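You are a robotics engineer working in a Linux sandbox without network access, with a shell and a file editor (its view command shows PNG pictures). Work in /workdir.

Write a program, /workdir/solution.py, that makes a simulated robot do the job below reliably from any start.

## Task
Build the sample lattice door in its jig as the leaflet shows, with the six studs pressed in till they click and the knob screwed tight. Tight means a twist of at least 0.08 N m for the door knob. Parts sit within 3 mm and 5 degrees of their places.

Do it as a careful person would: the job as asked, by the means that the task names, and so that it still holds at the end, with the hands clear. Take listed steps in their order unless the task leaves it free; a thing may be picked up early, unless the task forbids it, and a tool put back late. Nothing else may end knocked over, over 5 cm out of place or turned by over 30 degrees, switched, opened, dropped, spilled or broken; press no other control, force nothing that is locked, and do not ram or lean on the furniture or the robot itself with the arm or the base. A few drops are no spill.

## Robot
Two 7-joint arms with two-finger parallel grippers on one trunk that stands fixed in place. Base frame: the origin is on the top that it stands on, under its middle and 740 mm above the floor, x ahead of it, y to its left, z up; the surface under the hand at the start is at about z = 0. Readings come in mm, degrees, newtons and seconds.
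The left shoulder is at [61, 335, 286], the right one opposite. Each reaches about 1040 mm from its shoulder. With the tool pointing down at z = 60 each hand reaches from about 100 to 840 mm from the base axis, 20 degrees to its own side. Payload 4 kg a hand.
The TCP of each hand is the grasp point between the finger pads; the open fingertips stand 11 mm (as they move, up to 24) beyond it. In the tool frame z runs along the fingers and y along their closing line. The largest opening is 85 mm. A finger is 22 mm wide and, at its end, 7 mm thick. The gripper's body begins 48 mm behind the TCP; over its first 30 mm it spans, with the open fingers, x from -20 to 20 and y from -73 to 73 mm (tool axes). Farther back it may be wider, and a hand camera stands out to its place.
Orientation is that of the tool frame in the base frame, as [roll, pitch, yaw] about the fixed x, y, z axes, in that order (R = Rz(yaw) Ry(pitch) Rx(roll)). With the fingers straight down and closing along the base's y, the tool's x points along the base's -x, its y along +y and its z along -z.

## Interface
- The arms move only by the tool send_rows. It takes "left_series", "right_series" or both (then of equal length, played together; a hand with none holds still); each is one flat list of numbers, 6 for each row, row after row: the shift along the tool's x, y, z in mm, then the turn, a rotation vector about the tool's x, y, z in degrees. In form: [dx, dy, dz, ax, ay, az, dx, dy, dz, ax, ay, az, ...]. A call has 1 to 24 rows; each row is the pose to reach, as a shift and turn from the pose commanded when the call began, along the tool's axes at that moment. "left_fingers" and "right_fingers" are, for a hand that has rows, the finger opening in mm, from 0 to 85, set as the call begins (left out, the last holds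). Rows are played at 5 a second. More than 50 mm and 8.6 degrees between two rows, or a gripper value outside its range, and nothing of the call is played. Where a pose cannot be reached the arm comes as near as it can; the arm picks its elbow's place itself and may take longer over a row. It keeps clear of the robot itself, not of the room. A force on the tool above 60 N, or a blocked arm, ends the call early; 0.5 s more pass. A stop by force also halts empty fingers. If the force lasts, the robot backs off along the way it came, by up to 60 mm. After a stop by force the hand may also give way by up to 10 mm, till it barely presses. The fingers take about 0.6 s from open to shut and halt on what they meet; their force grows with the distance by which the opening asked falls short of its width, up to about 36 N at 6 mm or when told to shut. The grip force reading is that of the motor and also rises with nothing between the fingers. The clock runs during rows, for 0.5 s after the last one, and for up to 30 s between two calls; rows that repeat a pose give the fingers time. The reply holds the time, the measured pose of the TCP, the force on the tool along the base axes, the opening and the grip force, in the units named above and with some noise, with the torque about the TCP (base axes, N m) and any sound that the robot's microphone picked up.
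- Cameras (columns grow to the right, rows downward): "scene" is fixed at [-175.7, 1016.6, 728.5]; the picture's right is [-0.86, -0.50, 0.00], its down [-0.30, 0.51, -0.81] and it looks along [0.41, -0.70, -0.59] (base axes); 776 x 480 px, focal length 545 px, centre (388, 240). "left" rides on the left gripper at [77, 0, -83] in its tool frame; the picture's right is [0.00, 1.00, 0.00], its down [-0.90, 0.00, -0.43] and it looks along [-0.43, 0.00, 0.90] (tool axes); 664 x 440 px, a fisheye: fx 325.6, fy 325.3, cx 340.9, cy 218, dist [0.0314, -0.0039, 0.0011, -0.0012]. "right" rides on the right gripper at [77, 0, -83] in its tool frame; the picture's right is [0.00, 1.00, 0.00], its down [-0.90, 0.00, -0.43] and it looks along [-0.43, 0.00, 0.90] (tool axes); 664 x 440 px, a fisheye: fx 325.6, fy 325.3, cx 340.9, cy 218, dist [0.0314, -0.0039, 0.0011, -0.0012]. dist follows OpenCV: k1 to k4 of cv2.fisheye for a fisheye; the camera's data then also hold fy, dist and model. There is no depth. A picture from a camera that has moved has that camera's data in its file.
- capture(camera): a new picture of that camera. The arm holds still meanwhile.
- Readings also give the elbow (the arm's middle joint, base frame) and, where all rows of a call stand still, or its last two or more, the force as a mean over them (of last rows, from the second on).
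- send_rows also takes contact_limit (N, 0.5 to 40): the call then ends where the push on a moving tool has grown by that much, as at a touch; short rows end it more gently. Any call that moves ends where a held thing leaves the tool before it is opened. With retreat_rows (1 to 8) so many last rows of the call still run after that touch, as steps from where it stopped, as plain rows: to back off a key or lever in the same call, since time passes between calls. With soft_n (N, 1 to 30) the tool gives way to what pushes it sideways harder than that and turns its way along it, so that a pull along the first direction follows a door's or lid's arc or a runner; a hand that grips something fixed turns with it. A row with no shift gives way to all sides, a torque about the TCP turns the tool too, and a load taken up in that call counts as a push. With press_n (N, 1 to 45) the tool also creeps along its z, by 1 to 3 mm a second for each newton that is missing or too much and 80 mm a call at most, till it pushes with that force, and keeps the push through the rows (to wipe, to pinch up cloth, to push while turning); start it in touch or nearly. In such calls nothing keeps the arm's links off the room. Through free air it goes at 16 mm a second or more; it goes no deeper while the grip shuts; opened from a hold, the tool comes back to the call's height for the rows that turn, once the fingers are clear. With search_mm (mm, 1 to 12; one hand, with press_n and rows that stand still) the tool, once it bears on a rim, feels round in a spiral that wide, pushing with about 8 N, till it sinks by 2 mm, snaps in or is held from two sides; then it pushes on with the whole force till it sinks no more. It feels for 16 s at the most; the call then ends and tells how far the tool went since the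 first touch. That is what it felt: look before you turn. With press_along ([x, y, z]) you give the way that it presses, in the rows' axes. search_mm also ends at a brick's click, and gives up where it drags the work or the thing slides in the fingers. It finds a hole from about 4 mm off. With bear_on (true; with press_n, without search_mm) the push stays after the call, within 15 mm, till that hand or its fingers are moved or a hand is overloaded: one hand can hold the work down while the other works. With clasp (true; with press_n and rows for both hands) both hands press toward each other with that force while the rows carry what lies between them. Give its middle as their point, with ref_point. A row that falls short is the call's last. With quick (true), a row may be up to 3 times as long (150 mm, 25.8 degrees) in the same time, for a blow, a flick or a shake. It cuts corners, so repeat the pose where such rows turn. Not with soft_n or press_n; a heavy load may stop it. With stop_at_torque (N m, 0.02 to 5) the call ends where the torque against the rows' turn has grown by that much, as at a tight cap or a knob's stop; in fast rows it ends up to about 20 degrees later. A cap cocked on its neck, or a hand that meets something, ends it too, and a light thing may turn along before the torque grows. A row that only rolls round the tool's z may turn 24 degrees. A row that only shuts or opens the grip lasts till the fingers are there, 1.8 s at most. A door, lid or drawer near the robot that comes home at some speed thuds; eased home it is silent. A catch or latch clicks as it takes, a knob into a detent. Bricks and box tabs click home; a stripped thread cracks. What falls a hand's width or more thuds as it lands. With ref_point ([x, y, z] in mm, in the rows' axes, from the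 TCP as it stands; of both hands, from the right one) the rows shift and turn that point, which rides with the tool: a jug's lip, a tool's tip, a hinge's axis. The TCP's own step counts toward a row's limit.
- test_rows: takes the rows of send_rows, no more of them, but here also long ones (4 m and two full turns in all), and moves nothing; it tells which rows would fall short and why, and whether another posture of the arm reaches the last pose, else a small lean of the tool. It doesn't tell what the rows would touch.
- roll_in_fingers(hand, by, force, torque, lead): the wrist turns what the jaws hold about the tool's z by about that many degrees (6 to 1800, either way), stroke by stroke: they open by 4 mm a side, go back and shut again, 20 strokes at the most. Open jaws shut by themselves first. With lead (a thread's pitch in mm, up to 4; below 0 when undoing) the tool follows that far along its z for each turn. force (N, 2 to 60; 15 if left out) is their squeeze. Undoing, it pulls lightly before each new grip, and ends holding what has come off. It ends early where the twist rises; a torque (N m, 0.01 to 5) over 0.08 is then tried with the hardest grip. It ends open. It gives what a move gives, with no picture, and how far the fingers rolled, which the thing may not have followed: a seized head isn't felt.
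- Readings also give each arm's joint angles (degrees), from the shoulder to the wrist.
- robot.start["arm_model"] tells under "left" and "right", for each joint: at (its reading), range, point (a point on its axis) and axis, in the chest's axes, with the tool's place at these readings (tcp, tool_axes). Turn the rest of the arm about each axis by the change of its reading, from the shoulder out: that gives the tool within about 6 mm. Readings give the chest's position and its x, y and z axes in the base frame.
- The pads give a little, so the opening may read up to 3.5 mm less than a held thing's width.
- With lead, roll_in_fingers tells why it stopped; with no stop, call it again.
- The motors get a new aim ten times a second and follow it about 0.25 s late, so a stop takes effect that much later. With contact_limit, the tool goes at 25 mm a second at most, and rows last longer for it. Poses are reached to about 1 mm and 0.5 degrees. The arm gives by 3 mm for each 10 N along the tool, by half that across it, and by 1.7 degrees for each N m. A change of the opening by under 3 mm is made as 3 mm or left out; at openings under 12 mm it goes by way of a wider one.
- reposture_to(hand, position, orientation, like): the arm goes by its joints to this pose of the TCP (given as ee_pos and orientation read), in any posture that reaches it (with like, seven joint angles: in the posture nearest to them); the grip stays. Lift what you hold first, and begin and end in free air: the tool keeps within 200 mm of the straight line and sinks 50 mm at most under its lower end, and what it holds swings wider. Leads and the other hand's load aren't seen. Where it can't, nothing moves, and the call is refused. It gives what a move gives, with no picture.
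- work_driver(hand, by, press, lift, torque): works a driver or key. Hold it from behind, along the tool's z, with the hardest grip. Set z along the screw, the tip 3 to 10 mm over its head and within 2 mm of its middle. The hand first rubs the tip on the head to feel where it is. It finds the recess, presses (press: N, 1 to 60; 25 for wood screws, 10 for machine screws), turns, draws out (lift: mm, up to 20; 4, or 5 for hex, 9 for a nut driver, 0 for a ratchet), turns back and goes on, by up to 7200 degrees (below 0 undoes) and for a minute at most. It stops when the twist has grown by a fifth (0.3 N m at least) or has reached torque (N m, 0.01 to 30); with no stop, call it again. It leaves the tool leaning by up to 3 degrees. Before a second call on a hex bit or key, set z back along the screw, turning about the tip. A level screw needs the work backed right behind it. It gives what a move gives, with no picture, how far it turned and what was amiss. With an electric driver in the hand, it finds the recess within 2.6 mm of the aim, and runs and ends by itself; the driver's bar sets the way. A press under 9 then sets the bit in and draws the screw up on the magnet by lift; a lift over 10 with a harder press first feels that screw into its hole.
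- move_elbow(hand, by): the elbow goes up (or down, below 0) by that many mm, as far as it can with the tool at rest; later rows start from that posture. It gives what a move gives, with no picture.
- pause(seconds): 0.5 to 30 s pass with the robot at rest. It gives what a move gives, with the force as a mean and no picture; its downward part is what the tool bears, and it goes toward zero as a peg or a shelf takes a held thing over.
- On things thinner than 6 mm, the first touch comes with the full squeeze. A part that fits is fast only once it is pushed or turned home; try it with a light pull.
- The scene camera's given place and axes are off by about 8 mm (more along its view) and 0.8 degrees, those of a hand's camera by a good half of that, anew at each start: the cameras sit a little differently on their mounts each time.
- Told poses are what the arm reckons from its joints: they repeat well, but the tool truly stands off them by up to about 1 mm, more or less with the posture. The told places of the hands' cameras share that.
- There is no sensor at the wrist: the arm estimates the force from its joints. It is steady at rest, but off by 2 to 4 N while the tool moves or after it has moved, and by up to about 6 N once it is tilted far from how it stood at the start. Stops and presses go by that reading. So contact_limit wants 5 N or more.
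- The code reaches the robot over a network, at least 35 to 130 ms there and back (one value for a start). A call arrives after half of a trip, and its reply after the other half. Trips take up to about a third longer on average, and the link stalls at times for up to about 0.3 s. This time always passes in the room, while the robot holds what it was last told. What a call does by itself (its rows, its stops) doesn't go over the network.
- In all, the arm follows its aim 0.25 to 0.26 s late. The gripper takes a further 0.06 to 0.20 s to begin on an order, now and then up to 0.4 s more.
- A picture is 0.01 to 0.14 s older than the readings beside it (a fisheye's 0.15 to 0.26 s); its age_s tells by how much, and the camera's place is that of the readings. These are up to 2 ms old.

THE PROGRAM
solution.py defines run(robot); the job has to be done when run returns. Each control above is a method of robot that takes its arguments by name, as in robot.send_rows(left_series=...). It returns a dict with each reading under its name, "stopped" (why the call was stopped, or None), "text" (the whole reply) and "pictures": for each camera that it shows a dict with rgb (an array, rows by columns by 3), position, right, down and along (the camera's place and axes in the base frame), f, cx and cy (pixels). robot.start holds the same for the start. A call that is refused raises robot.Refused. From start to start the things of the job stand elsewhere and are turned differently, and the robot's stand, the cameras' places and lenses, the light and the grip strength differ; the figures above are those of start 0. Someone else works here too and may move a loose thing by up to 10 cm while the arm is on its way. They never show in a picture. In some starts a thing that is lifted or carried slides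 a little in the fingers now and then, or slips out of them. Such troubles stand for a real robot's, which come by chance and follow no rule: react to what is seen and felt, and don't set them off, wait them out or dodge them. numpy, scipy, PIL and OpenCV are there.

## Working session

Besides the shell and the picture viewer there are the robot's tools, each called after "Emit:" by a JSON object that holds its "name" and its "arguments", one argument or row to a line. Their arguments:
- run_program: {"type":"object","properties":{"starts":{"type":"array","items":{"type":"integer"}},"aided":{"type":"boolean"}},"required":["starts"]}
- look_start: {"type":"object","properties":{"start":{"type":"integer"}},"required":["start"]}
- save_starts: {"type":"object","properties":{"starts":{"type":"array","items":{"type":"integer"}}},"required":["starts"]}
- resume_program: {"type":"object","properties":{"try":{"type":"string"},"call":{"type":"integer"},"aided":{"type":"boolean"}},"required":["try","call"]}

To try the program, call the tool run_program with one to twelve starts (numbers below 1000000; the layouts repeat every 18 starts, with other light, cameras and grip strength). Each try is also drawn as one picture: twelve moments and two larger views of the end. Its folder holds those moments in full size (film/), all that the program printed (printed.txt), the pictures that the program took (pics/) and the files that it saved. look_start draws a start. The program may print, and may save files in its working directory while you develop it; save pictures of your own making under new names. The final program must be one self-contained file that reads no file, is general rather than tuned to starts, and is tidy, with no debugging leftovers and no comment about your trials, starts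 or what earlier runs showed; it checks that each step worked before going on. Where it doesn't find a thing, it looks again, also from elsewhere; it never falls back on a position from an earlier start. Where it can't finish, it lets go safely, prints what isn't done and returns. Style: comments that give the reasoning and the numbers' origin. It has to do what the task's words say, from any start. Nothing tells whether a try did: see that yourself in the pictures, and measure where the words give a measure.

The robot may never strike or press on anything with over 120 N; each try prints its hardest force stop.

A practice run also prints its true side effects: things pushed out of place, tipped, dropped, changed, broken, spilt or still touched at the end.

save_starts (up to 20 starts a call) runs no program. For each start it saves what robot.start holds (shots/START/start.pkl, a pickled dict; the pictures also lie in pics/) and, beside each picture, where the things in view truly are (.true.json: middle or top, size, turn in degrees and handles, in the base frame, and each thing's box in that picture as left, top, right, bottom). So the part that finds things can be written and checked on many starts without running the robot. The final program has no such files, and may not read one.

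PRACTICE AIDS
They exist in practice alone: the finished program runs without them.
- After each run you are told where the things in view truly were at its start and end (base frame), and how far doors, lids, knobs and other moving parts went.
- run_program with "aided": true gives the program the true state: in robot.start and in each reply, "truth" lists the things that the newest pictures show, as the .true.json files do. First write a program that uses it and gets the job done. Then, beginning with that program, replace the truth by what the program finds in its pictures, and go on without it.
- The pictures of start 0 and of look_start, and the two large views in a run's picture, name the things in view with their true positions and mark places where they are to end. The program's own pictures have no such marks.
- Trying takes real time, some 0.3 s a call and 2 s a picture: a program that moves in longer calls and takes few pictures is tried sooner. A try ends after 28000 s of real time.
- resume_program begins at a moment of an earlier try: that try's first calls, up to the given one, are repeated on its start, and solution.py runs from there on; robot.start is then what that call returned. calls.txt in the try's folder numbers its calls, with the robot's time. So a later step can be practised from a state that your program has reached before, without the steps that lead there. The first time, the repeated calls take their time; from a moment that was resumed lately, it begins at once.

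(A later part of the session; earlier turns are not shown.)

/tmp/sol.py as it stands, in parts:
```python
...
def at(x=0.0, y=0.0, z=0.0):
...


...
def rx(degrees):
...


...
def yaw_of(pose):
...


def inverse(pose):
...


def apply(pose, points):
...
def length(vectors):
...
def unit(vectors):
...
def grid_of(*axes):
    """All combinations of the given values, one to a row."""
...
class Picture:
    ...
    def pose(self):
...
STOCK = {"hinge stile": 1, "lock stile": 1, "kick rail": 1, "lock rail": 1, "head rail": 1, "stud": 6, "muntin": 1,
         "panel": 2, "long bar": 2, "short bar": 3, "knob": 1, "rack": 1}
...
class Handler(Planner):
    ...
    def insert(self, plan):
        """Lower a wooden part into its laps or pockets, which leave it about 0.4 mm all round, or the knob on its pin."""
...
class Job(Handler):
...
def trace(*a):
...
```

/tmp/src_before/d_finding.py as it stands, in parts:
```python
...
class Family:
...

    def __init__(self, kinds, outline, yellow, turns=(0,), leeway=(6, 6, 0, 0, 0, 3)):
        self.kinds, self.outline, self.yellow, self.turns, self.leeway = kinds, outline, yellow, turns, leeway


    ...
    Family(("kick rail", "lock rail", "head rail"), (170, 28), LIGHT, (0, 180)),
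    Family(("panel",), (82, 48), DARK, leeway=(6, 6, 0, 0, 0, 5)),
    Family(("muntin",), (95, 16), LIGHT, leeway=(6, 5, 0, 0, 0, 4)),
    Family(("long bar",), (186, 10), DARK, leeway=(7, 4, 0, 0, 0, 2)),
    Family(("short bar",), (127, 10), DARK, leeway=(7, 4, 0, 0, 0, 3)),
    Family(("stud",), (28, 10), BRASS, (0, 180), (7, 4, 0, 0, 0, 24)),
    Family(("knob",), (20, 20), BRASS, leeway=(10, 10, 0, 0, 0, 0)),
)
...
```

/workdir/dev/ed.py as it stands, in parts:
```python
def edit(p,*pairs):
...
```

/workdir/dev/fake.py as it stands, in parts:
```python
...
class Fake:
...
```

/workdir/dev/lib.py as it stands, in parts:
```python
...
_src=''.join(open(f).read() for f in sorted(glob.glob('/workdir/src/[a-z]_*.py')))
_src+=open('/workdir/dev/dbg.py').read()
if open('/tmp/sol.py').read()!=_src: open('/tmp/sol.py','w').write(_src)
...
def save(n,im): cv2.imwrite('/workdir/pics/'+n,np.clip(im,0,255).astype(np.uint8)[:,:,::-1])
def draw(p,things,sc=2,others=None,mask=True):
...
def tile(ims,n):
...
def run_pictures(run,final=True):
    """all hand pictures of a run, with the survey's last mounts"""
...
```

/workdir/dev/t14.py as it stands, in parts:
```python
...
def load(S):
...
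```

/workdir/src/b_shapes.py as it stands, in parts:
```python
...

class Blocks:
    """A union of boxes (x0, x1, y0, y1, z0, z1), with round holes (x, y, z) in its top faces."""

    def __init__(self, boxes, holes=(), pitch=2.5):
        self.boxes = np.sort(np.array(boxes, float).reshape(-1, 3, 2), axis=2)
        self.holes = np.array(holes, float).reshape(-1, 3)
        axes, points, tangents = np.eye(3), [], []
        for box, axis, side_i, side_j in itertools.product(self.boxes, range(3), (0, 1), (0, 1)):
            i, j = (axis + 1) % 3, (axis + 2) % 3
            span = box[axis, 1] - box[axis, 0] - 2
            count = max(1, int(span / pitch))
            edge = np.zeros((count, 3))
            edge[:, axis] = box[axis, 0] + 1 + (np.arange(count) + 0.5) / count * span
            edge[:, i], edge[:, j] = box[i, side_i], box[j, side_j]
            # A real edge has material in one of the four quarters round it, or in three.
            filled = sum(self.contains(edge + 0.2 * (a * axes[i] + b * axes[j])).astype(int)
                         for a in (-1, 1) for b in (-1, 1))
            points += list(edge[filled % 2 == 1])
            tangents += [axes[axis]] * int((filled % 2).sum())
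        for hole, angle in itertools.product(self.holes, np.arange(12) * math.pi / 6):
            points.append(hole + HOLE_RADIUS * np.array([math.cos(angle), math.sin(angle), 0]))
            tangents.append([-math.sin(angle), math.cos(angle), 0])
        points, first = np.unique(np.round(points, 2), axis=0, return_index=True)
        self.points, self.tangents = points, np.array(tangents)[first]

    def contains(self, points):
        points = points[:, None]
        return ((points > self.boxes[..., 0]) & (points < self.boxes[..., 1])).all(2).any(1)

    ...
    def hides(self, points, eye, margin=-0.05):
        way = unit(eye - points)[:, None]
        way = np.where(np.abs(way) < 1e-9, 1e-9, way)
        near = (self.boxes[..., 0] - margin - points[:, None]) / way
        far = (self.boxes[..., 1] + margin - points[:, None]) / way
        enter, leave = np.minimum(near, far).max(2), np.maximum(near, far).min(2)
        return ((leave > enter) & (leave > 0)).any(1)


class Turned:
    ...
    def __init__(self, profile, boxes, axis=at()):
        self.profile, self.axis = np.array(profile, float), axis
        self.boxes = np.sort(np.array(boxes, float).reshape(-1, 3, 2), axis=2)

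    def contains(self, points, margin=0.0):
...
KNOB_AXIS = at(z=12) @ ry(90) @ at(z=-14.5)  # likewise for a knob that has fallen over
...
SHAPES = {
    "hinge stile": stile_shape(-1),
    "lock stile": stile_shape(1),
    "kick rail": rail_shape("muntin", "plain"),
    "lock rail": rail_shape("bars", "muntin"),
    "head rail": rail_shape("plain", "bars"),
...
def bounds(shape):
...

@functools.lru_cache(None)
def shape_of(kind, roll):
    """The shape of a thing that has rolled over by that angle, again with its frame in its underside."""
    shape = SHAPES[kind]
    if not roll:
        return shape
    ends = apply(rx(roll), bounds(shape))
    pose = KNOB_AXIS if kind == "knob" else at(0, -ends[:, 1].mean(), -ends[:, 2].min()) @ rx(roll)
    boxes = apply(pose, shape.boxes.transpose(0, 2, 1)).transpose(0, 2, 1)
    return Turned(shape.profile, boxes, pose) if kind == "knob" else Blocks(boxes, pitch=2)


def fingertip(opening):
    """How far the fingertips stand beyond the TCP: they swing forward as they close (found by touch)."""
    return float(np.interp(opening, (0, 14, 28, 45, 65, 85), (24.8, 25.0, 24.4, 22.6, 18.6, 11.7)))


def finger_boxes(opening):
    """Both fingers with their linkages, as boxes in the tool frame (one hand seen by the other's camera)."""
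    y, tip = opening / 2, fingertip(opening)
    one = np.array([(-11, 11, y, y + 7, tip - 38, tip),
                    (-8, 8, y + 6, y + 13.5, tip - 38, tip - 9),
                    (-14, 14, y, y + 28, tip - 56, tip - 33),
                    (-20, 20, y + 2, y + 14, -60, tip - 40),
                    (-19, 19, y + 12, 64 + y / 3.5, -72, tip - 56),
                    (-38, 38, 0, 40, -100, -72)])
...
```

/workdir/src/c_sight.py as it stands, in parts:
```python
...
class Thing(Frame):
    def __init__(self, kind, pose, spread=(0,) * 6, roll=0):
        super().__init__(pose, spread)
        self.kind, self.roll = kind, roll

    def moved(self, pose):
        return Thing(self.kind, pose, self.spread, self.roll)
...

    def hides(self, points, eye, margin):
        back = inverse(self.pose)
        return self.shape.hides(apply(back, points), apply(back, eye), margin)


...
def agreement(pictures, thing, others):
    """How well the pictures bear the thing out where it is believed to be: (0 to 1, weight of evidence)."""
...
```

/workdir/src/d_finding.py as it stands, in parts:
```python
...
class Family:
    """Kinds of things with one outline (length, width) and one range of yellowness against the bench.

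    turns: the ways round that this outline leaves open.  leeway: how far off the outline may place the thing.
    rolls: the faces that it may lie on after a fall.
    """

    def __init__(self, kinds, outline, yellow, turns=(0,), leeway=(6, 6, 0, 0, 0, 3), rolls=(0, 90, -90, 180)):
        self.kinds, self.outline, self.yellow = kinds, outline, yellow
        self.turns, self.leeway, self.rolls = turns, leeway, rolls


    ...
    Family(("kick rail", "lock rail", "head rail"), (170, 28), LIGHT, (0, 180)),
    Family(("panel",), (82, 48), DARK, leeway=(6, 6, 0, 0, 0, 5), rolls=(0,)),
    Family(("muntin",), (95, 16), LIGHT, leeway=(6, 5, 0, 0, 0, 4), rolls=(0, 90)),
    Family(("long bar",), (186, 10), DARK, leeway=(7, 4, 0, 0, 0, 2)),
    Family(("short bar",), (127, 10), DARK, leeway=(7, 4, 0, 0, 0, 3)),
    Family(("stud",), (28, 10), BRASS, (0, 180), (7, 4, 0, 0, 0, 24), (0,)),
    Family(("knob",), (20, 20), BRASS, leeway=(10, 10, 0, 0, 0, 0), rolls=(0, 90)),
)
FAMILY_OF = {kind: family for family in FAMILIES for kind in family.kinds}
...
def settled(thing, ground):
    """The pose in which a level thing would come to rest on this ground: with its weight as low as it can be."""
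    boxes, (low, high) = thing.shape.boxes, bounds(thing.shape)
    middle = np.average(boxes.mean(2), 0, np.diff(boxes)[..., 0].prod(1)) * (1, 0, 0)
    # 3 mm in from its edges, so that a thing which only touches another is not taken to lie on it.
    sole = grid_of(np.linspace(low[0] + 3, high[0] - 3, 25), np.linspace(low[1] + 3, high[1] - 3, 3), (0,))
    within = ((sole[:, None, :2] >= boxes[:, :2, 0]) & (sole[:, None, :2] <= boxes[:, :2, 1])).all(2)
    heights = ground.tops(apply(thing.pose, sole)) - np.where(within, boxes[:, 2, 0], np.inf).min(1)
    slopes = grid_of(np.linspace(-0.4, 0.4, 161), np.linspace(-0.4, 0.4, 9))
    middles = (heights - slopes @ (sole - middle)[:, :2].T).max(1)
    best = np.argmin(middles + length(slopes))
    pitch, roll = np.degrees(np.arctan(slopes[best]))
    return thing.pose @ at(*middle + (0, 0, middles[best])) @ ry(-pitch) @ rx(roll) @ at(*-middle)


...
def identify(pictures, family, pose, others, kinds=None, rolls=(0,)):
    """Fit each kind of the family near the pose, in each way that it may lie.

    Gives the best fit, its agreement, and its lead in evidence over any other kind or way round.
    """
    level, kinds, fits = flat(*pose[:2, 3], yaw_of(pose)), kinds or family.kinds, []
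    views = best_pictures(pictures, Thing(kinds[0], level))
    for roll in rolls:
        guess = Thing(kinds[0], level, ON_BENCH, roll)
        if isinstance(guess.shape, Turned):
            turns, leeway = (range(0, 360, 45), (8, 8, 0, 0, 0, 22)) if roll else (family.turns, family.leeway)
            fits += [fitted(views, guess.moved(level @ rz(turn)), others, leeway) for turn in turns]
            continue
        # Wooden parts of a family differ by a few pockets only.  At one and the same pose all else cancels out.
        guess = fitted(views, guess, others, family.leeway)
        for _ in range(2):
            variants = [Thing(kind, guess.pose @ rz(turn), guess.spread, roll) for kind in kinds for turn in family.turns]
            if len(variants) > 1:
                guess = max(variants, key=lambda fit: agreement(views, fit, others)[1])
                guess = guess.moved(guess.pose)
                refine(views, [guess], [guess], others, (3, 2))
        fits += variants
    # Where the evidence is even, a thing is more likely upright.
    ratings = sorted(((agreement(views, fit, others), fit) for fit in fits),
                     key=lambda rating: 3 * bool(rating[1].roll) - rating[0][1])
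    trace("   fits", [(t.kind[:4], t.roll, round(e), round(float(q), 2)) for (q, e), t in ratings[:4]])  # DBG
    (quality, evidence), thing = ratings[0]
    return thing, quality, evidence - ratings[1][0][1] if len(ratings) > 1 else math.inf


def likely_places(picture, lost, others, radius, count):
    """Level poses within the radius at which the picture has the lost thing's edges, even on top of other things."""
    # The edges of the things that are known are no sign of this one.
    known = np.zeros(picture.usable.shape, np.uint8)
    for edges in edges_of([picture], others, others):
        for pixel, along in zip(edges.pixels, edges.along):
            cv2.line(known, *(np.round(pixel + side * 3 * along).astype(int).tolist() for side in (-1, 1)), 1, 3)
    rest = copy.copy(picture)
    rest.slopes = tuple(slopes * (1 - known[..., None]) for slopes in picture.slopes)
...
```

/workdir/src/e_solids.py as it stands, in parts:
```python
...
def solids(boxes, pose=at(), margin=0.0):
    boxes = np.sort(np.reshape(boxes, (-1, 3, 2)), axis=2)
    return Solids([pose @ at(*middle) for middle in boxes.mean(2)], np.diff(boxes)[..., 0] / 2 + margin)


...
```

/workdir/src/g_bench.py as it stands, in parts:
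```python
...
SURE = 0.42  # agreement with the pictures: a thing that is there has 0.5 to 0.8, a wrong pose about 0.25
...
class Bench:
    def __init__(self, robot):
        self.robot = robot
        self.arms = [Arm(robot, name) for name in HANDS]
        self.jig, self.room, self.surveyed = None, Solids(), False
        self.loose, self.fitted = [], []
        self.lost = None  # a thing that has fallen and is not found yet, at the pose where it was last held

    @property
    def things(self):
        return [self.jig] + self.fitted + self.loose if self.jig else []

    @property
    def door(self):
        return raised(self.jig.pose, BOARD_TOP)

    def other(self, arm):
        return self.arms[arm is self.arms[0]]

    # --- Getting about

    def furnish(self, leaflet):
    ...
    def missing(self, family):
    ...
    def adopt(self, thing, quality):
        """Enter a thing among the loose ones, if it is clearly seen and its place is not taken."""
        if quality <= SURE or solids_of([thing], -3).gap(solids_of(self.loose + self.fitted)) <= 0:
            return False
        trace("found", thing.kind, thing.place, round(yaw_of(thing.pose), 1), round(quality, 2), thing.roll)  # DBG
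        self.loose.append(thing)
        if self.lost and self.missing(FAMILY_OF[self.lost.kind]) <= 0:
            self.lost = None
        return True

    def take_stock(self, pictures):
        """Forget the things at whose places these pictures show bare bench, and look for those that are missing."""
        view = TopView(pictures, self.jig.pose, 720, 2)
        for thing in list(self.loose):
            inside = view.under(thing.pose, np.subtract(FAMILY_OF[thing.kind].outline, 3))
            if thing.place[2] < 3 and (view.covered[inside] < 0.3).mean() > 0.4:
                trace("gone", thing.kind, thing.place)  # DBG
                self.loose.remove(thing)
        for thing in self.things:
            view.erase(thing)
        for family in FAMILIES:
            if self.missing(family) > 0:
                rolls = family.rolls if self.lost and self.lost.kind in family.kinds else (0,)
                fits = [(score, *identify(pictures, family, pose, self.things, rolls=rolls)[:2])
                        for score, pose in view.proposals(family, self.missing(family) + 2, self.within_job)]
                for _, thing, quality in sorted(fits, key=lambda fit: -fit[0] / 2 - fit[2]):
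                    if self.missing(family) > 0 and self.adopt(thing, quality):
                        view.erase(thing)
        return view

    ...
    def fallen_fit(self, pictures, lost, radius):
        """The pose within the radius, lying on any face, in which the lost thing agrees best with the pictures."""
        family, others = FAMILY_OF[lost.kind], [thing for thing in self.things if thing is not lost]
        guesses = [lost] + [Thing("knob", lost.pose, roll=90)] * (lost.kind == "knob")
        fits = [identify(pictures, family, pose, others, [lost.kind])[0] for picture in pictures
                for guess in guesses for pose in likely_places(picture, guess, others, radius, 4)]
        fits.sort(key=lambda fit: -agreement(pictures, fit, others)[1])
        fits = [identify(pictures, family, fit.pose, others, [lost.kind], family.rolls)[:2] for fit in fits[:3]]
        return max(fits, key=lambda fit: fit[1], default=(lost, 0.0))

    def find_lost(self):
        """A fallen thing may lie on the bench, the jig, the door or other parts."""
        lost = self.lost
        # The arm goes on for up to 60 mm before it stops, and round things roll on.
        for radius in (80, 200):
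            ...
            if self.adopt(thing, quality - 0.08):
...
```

```bash
cd /workdir && cp -r src /tmp/src_018 && cat > /tmp/e1.py <<'EOF'
import sys; sys.path.insert(0,'/workdir/dev')
from ed import edit
edit('src/b_shapes.py',
('''    """A union of boxes (x0, x1, y0, y1, z0, z1), with round holes (x, y, z) in its top faces."""

    def __init__(self, boxes, holes=(), pitch=2.5):
        self.boxes = np.sort(np.array(boxes, float).reshape(-1, 3, 2), axis=2)
''','''    """A union of boxes (x0, x1, y0, y1, z0, z1) in the frame `axis`, with round holes (x, y, z) in its top faces."""

    def __init__(self, boxes, holes=(), pitch=2.5):
        self.axis, self.blocks = at(), as_boxes(boxes)
        self.boxes = self.blocks
'''),
('''class Blocks:''','''def as_boxes(boxes):
    return np.sort(np.array(boxes, float).reshape(-1, 3, 2), axis=2)


def boxes_round(pose, boxes):
    """The upright boxes that hold these ones when they are moved to that pose."""
    corners = apply(pose, [grid_of(*box) for box in boxes])
    return np.stack([corners.min(1), corners.max(1)], -1)


def centre_of(boxes):
    return np.average(boxes.mean(2), 0, np.diff(boxes)[..., 0].prod(1))


class Blocks:'''),
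('for box, axis, side_i, side_j in itertools.product(self.boxes,','for box, axis, side_i, side_j in itertools.product(self.blocks,'),
(('        return ((points > self.boxes[..., 0])','        enter, leave'),
'''        return ((points > self.blocks[..., 0]) & (points < self.blocks[..., 1])).all(2).any(1)

    def outline(self, eye):
        points = apply(self.axis, self.points)
        seen = ~self.hides(points, eye)
        return points[seen], self.tangents[seen] @ self.axis[:3, :3].T

    def hides(self, points, eye, margin=-0.05):
        points, eye = apply(inverse(self.axis), points), apply(inverse(self.axis), eye)
        way = unit(eye - points)[:, None]
        way = np.where(np.abs(way) < 1e-9, 1e-9, way)
        near = (self.blocks[..., 0] - margin - points[:, None]) / way
        far = (self.blocks[..., 1] + margin - points[:, None]) / way
'''),
('''        self.profile, self.axis = np.array(profile, float), axis
        self.boxes = np.sort(np.array(boxes, float).reshape(-1, 3, 2), axis=2)
''','''        self.profile, self.axis, self.boxes = np.array(profile, float), axis, as_boxes(boxes)
'''),
(('''@functools.lru_cache(None)
def shape_of''','def fingertip'),'''@functools.lru_cache(None)
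def rolls_of(kind):
    """The angles about its length at which a thing can lie: on those sides of its hull that have its weight over them."""
    if isinstance(SHAPES[kind], Turned):
        return (0, 90) if kind == "knob" else (0,)
    boxes = SHAPES[kind].boxes
    hull = cv2.convexHull(np.vstack([grid_of(*box[1:]) for box in boxes]).astype(np.float32))[:, 0]
    rolls = [-round(math.degrees(math.atan2(*(end - start)[::-1]))) for start, end in zip(hull, np.roll(hull, -1, 0))
             if 0 < (centre_of(boxes)[1:] - start) @ (end - start) < (end - start) @ (end - start)]
    # A plain block is the same either way up.
    return (0, 90) if len(boxes) == 1 else tuple(sorted(rolls, key=abs))


@functools.lru_cache(None)
def shape_of(kind, roll):
    """The shape of a thing that has rolled over by that angle, again with a level frame under its middle."""
    shape = copy.copy(SHAPES[kind])
    if roll:
        rolled = boxes_round(rx(roll), shape.boxes)
        shape.axis = KNOB_AXIS if kind == "knob" else at(0, -centre_of(rolled)[1], -rolled[:, 2].min()) @ rx(roll)
        shape.boxes = boxes_round(shape.axis, shape.boxes)
    return shape


'''))
edit('src/e_solids.py',('    boxes = np.sort(np.reshape(boxes, (-1, 3, 2)), axis=2)\n','    boxes = as_boxes(boxes)\n'))
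edit('src/d_finding.py',
('''    rolls: the faces that it may lie on after a fall.
''',''),
(''', leeway=(6, 6, 0, 0, 0, 3), rolls=(0, 90, -90, 180)):''',''', leeway=(6, 6, 0, 0, 0, 3)):'''),
('self.turns, self.leeway, self.rolls = turns, leeway, rolls','self.turns, self.leeway = turns, leeway'),
('0, 0, 0, 5), rolls=(0,)),','0, 0, 0, 5)),'),
('0, 0, 0, 4), rolls=(0, 90)),','0, 0, 0, 4)),'),
('(7, 4, 0, 0, 0, 24), (0,)),','(7, 4, 0, 0, 0, 24)),'),
('(10, 10, 0, 0, 0, 0), rolls=(0, 90)),','(10, 10, 0, 0, 0, 0)),'),
('middle = np.average(boxes.mean(2), 0, np.diff(boxes)[..., 0].prod(1)) * (1, 0, 0)','middle = centre_of(boxes) * (1, 0, 0)'),
)
EOF
python3 /tmp/e1.py && cd dev && python3 -c "
from lib import *
for k in STOCK: print(k, rolls_of(k), [np.ptp(bounds(shape_of(k,r)),axis=0)[1:].round(1).tolist() for r in rolls_of(k)])
"; bash /workdir/dev/lg.sh 018_start13 | grep -v "in hand\|gripped" | sed -n '1,40p'; bash /workdir/dev/mv.sh 018_start5 1170 1260 160 | grep -v " \. " | head -30;  bash /workdir/dev/mv.sh 018_start9 1850 1920 160 | grep -v " \. " | head -30
```

```text
hinge stile (0, 90, -90, -180) [[28.0, 20.0], [20.0, 28.0], [20.0, 28.0], [28.0, 20.0]]
lock stile (0, 90, -90, -143, -180) [[28.0, 31.0], [31.0, 28.0], [31.0, 28.0], [34.4, 32.8], [28.0, 31.0]]
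kick rail (0, -90, 117, -180) [[33.0, 20.0], [20.0, 33.0], [32.8, 34.0], [33.0, 20.0]]
lock rail (0, 90, -117, -180) [[33.0, 20.0], [20.0, 33.0], [32.8, 34.0], [33.0, 20.0]]
head rail (0, 90, -90, -180) [[28.0, 20.0], [20.0, 28.0], [20.0, 28.0], [28.0, 20.0]]
stud (0,) [[13.6, 13.8]]
muntin (0, 90) [[16.0, 12.0], [12.0, 16.0]]
panel (0, -180) [[48.0, 17.0], [48.0, 17.0]]
long bar (0, 90, -90, -180) [[10.0, 12.0], [12.0, 10.0], [12.0, 10.0], [10.0, 12.0]]
short bar (0, 90, -90, -180) [[10.0, 12.0], [12.0, 10.0], [12.0, 10.0], [10.0, 12.0]]
knob (0, 90) [[24.0, 29.0], [24.0, 24.0]]
rack (0, 90) [[32.0, 20.0], [20.0, 32.0]]
  37.0 mounts [-0.2  0.4  0.  -0.1  0.2  0. ] [0. 0. 0. 0. 0. 0.] [324.6 220.5   0. ]
 112.7 mounts [-0.   0.1  0.  -0.1  0.2 -0.2] [-3.9 -0.2 -7.7  0.2  0.1  0.1] [325. 220.   0.]
 120.7 mounts [ 0.   0.  -0.2 -0.1  0.3 -0.1] [-4.7 -0.  -7.8  0.1  0.3  0.3] [325.  219.9   0.1]
 208.9 PLAN lock stile left seat [481.5  30.9   0.3] [29.2 -0.  33.9] 13.33
 234.5 inspected hinge stile [  1.3  -5.2  -0.5  -0.1   0.5 179.8] 0.21 3.6
 237.4 inspected hinge stile [  4.9  -5.4  -0.6  -0.1   0.5 179.9] 0.25 10.12
 246.6 inspected hinge stile [  0.6  -5.3  -0.5  -0.1   0.1 179.9] 0.23 17.43
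 257.4 inspected hinge stile [  0.6  -5.4  -0.5  -0.1   0.1 179.8] 0.21 16.07
 339.9 PLAN lock stile left seat [475.  119.8   0.3] [ 4.2 -0.  33.9] 5.0
 348.3 inspected lock stile [ 1.5  0.4 -0.5 -0.1  0.  -0.1] 0.7 15.32
 359.5 MISHAP the left arm was stopped: stopped in row 5 (left hand): the held thing left the tool; the commanded pose is now the measured one
 359.5 DROPPED lock stile [373.1 156.6  55.9]
 461.3 MISHAP Traceback (most recent call last):
 461.3 MISHAP Traceback (most recent call last):
 461.3 MISHAP Traceback (most recent call last):
 461.3 MISHAP Traceback (most recent call last):
 461.3 MISHAP Traceback (most recent call last):
 461.3 MISHAP Traceback (most recent call last):
 461.3 MISHAP Traceback (most recent call last):
 461.3 MISHAP Traceback (most recent call last):
 461.3 MISHAP Traceback (most recent call last):
 461.3 MISHAP Traceback (most recent call last):
 461.3 MISHAP Traceback (most recent call last):
 461.3 MISHAP Traceback (most recent call last):
 461.3 MISHAP Traceback (most recent call last):
 461.3 MISHAP Traceback (most recent call last):
 461.3 MISHAP Traceback (most recent call last):
 461.3 MISHAP Traceback (most recent call last):
1170.2 picture 141 left
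1170.2 aligned [-0.35, 0.3, 0.56, 0.05, 0.13, -0.01]
1170.2 misfit long bar [0.13, 0.23, -0.94, -0.28, 0.31, 0.21] 1.6 0.74
1170.2 PLAN short bar left seat [-9.9 532. -0. ] [8.5 -0. 29.7] 10.0
1181.5 picture 142 left
1181.5 inspected short bar [1. 0.2 0. -0. 0. -0.3] 0.63 inf
1191.3 picture 143 left
1191.3 gripped 0.61
1194.5 MISHAP the left arm was stopped: stopped in row 6 (left hand): the held thing left the tool; the commanded pose is now the measured one
1194.5 DROPPED short bar [81.1 594.8 55.1]
1198.0 picture 144 left
1200.1 picture 145 left
1200.1 found short bar [33.9 589.5 0.4] 49.4 0.51 -90
1200.1 MISHAP Traceback (most recent call last):
1206.3 MISHAP Traceback (most recent call last):
1206.3 MISHAP Traceback (most recent call last):
1206.3 MISHAP Traceback (most recent call last):
1206.3 MISHAP Traceback (most recent call last):
1206.3 MISHAP Traceback (most recent call last):
1206.3 MISHAP Traceback (most recent call last):
1206.3 MISHAP Traceback (most recent call last):
1206.3 MISHAP Traceback (most recent call last):
1206.3 MISHAP Traceback (most recent call last):
1206.3 MISHAP Traceback (most recent call last):
1206.3 MISHAP Traceback (most recent call last):
1206.3 MISHAP Traceback (most recent call last):
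1206.3 MISHAP Traceback (most recent call last):
1206.3 MISHAP Traceback (most recent call last):
1206.3 MISHAP Traceback (most recent call last):
1206.3 MISHAP Traceback (most recent call last):
1851.3 picture 238 right
1851.3 aligned [0.21, -0.6, -0.11, 0.16, -0.02, 0.02]
1851.3 in hand [4.24, -0.2, -4.07, 0.06, -2.92, 0.05] 0.58 0.0
1855.1 lowered 8.19
1860.7 rubbed 8.09
1862.1 MISHAP the short bar does not go into its place
1874.4 PLAN short bar right seat [434.7 169.5 0. ] [-41. -0. 27.4] 13.67
1877.0 picture 239 right
1877.0 inspected short bar [1.4 -1.2 0. 0. -0. -0.1] 0.61 inf
1883.3 picture 240 right
1883.3 gripped 0.5
1884.8 MISHAP the right arm was stopped: stopped in row 4 (right hand): the held thing left the tool; the commanded pose is now the measured one
1884.8 DROPPED short bar [434.1 168.4 52.1]
1888.9 picture 241 right
1910.3 picture 242 right
1917.6 picture 243 right
1919.8 picture 244 right
```

```bash
cd /workdir && cat > /tmp/e2.py <<'EOF'
import sys; sys.path.insert(0,'/workdir/dev')
from ed import edit
edit('src/b_shapes.py',
(('    rolls = [-round(math.degrees','    # A plain block'),'''    sides = np.roll(hull, -1, 0) - hull
    # The weight's place is good to a millimetre.  Nothing balances on the pin's end, which is 4 mm wide.
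    over = np.abs(((centre_of(boxes)[1:] - hull - sides / 2) * unit(sides)).sum(1)) < length(sides) / 2 + 1
    rolls = [-round(math.degrees(math.atan2(z, y))) for y, z in sides[over & (length(sides) > 7)]]
'''))
edit('src/c_sight.py',
('''        self.kind, self.roll = kind, roll
''','''        self.kind, self.roll = kind, roll
        self.handled = False  # once it has been in the fingers its kind is known, but it may lie any way up
'''),
('''    def hides(self, points, eye, margin):
        back''','''    @property
    def rolls(self):
        return rolls_of(self.kind) if self.handled else (0,)

    def hides(self, points, eye, margin):
        back'''))
edit('src/d_finding.py',
(('    # Where the evidence is even','def likely_places'),'''    # Where the evidence is even, a thing is more likely upright.
    ratings = sorted(((evidence - 3 * bool(fit.roll), quality, fit) for fit in fits
                      for quality, evidence in [agreement(views, fit, others)]), key=lambda rating: -rating[0])
    trace("   fits", [(t.kind[:4], t.roll, round(e), round(float(q), 2)) for e, q, t in ratings[:4]])  # DBG
    evidence, quality, thing = ratings[0]
    return thing, quality, evidence - ratings[1][0] if len(ratings) > 1 else math.inf


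'''))
edit('src/g_bench.py',
('''        if self.lost and self.missing(FAMILY_OF[self.lost.kind]) <= 0:
            self.lost = None
''','''        if self.lost and self.lost.kind == thing.kind:
            thing.handled = self.lost.handled
        if self.lost and self.missing(FAMILY_OF[self.lost.kind]) <= 0:
            self.lost = None
'''),
('''                rolls = family.rolls if self.lost and self.lost.kind in family.kinds else (0,)
                fits = [(score, *identify(pictures, family, pose, self.things, rolls=rolls)[:2])
''','''                fallen = self.lost and self.lost.handled and self.lost.kind in family.kinds
                kinds, rolls = ([self.lost.kind], self.lost.rolls) if fallen else (family.kinds, (0,))
                fits = [(score, *identify(pictures, family, pose, self.things, kinds, rolls)[:2])
'''),
(('        guesses = [lost] + ','    def find_lost'),'''        best = lost, 0.0
        for roll in lost.rolls:
            fits = [identify(pictures, family, pose, others, [lost.kind], [roll])[0] for picture in pictures
                    for pose in likely_places(picture, Thing(lost.kind, lost.pose, roll=roll), others, radius, 4)]
            for fit in sorted(fits, key=lambda fit: -agreement(pictures, fit, others)[1])[:3]:
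                best = max(best, identify(pictures, family, fit.pose, others, [lost.kind], lost.rolls)[:2],
                           key=lambda entry: entry[1])
            if best[1] > SURE + 0.15:
                break
        return best

'''))
EOF
python3 /tmp/e2.py && cd dev && cat > t45.py <<'EOF'
from lib import *
from fake import Fake
sol.trace=lambda *a:None
print({k:rolls_of(k) for k in STOCK})
def test(run,ns,kind,place,radius):
    P=run_pictures(run); st=pickle.load(open(f'../runs/{run}/state.pk','rb')); j=Job(Fake(0)); j.jig=Thing('jig',st['jig'])
    j.loose=[Thing(k,T) for k,T in st['loose'] if k!=kind] if 'stile' in kind else []
    pics=[P[n-1]() for n in ns]; lost=Thing(kind,at(*place)); lost.handled=True; t=time.time()
    th,q=j.fallen_fit(pics,lost,radius); print(run,th.roll,th.place,yaw_of(th.pose),round(q,2),round(time.time()-t))
    r=identify(pics,FAMILY_OF[kind],th.pose,j.things,[kind],lost.rolls); print('  again',r[0].roll,r[0].place,r[1:])
    return [draw(p,[th],1,j.things) for p in pics]
ims=test('018_start13',(30,31),'lock stile',(373,156,55),80)+test('018_start5',(144,145),'short bar',(81,595,55),80)+test('018_start9',(241,242),'short bar',(434,168,55),80)
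save('p.png',tile(ims,2))
EOF
python3 t45.py; ls ../runs/018_start13; bash mv.sh 018_start13 359 462 150 | grep -v " \. " | head -20
```

```text
{'hinge stile': (0, 90, -90, -180), 'lock stile': (0, 90, -90, 130, -143), 'kick rail': (0, 90, -90, 117, -180), 'lock rail': (0, 90, -90, -117, -180), 'head rail': (0, 90, -90, -180), 'stud': (0,), 'muntin': (0, 90), 'panel': (0, -180), 'long bar': (0, 90, -90, -180), 'short bar': (0, 90, -90, -180), 'knob': (0, 90), 'rack': (0, 90)}
018_start13 -143 [462.5 134.9  -0.5] -90.16644967134849 0.56 132
  again -143 [462.5 138.5  -0.5] (0.7276667130008219, np.float64(53.735591544026455))
018_start5 -90 [ 33.3 590.1   0.4] 49.4267444679344 0.59 7
  again -90 [ 33.3 590.1   0.4] (0.5872854925291208, np.float64(14.122645655108464))
018_start9 -90 [416.1 171.5   0.1] 88.7057313878164 0.62 19
  again -90 [417.3 171.4   0.1] (0.6633046962185204, np.float64(11.36747681541819))
calls.txt
film
film.png
log.txt
pics
pics.pk
printed.txt
solution.py
state.pk
 359.5 MISHAP the left arm was stopped: stopped in row 5 (left hand): the held thing left the tool; the commanded pose is now the measured one
 359.5 DROPPED lock stile [373.1 156.6 55.9]
 363.4 picture 30 left
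 374.3 picture 31 left
 407.4 picture 32 left
 418.4 picture 33 left
 452.0 picture 34 left
 461.3 picture 35 left
 461.3 found hinge stile [463. 139.2 0.9] -90.3 0.42 180
 461.3 MISHAP Traceback (most recent call last):
 461.3 MISHAP Traceback (most recent call last):
 461.3 MISHAP Traceback (most recent call last):
 461.3 MISHAP Traceback (most recent call last):
 461.3 MISHAP Traceback (most recent call last):
 461.3 MISHAP Traceback (most recent call last):
 461.3 MISHAP Traceback (most recent call last):
 461.3 MISHAP Traceback (most recent call last):
 461.3 MISHAP Traceback (most recent call last):
 461.3 MISHAP Traceback (most recent call last):
 461.3 MISHAP Traceback (most recent call last):
```

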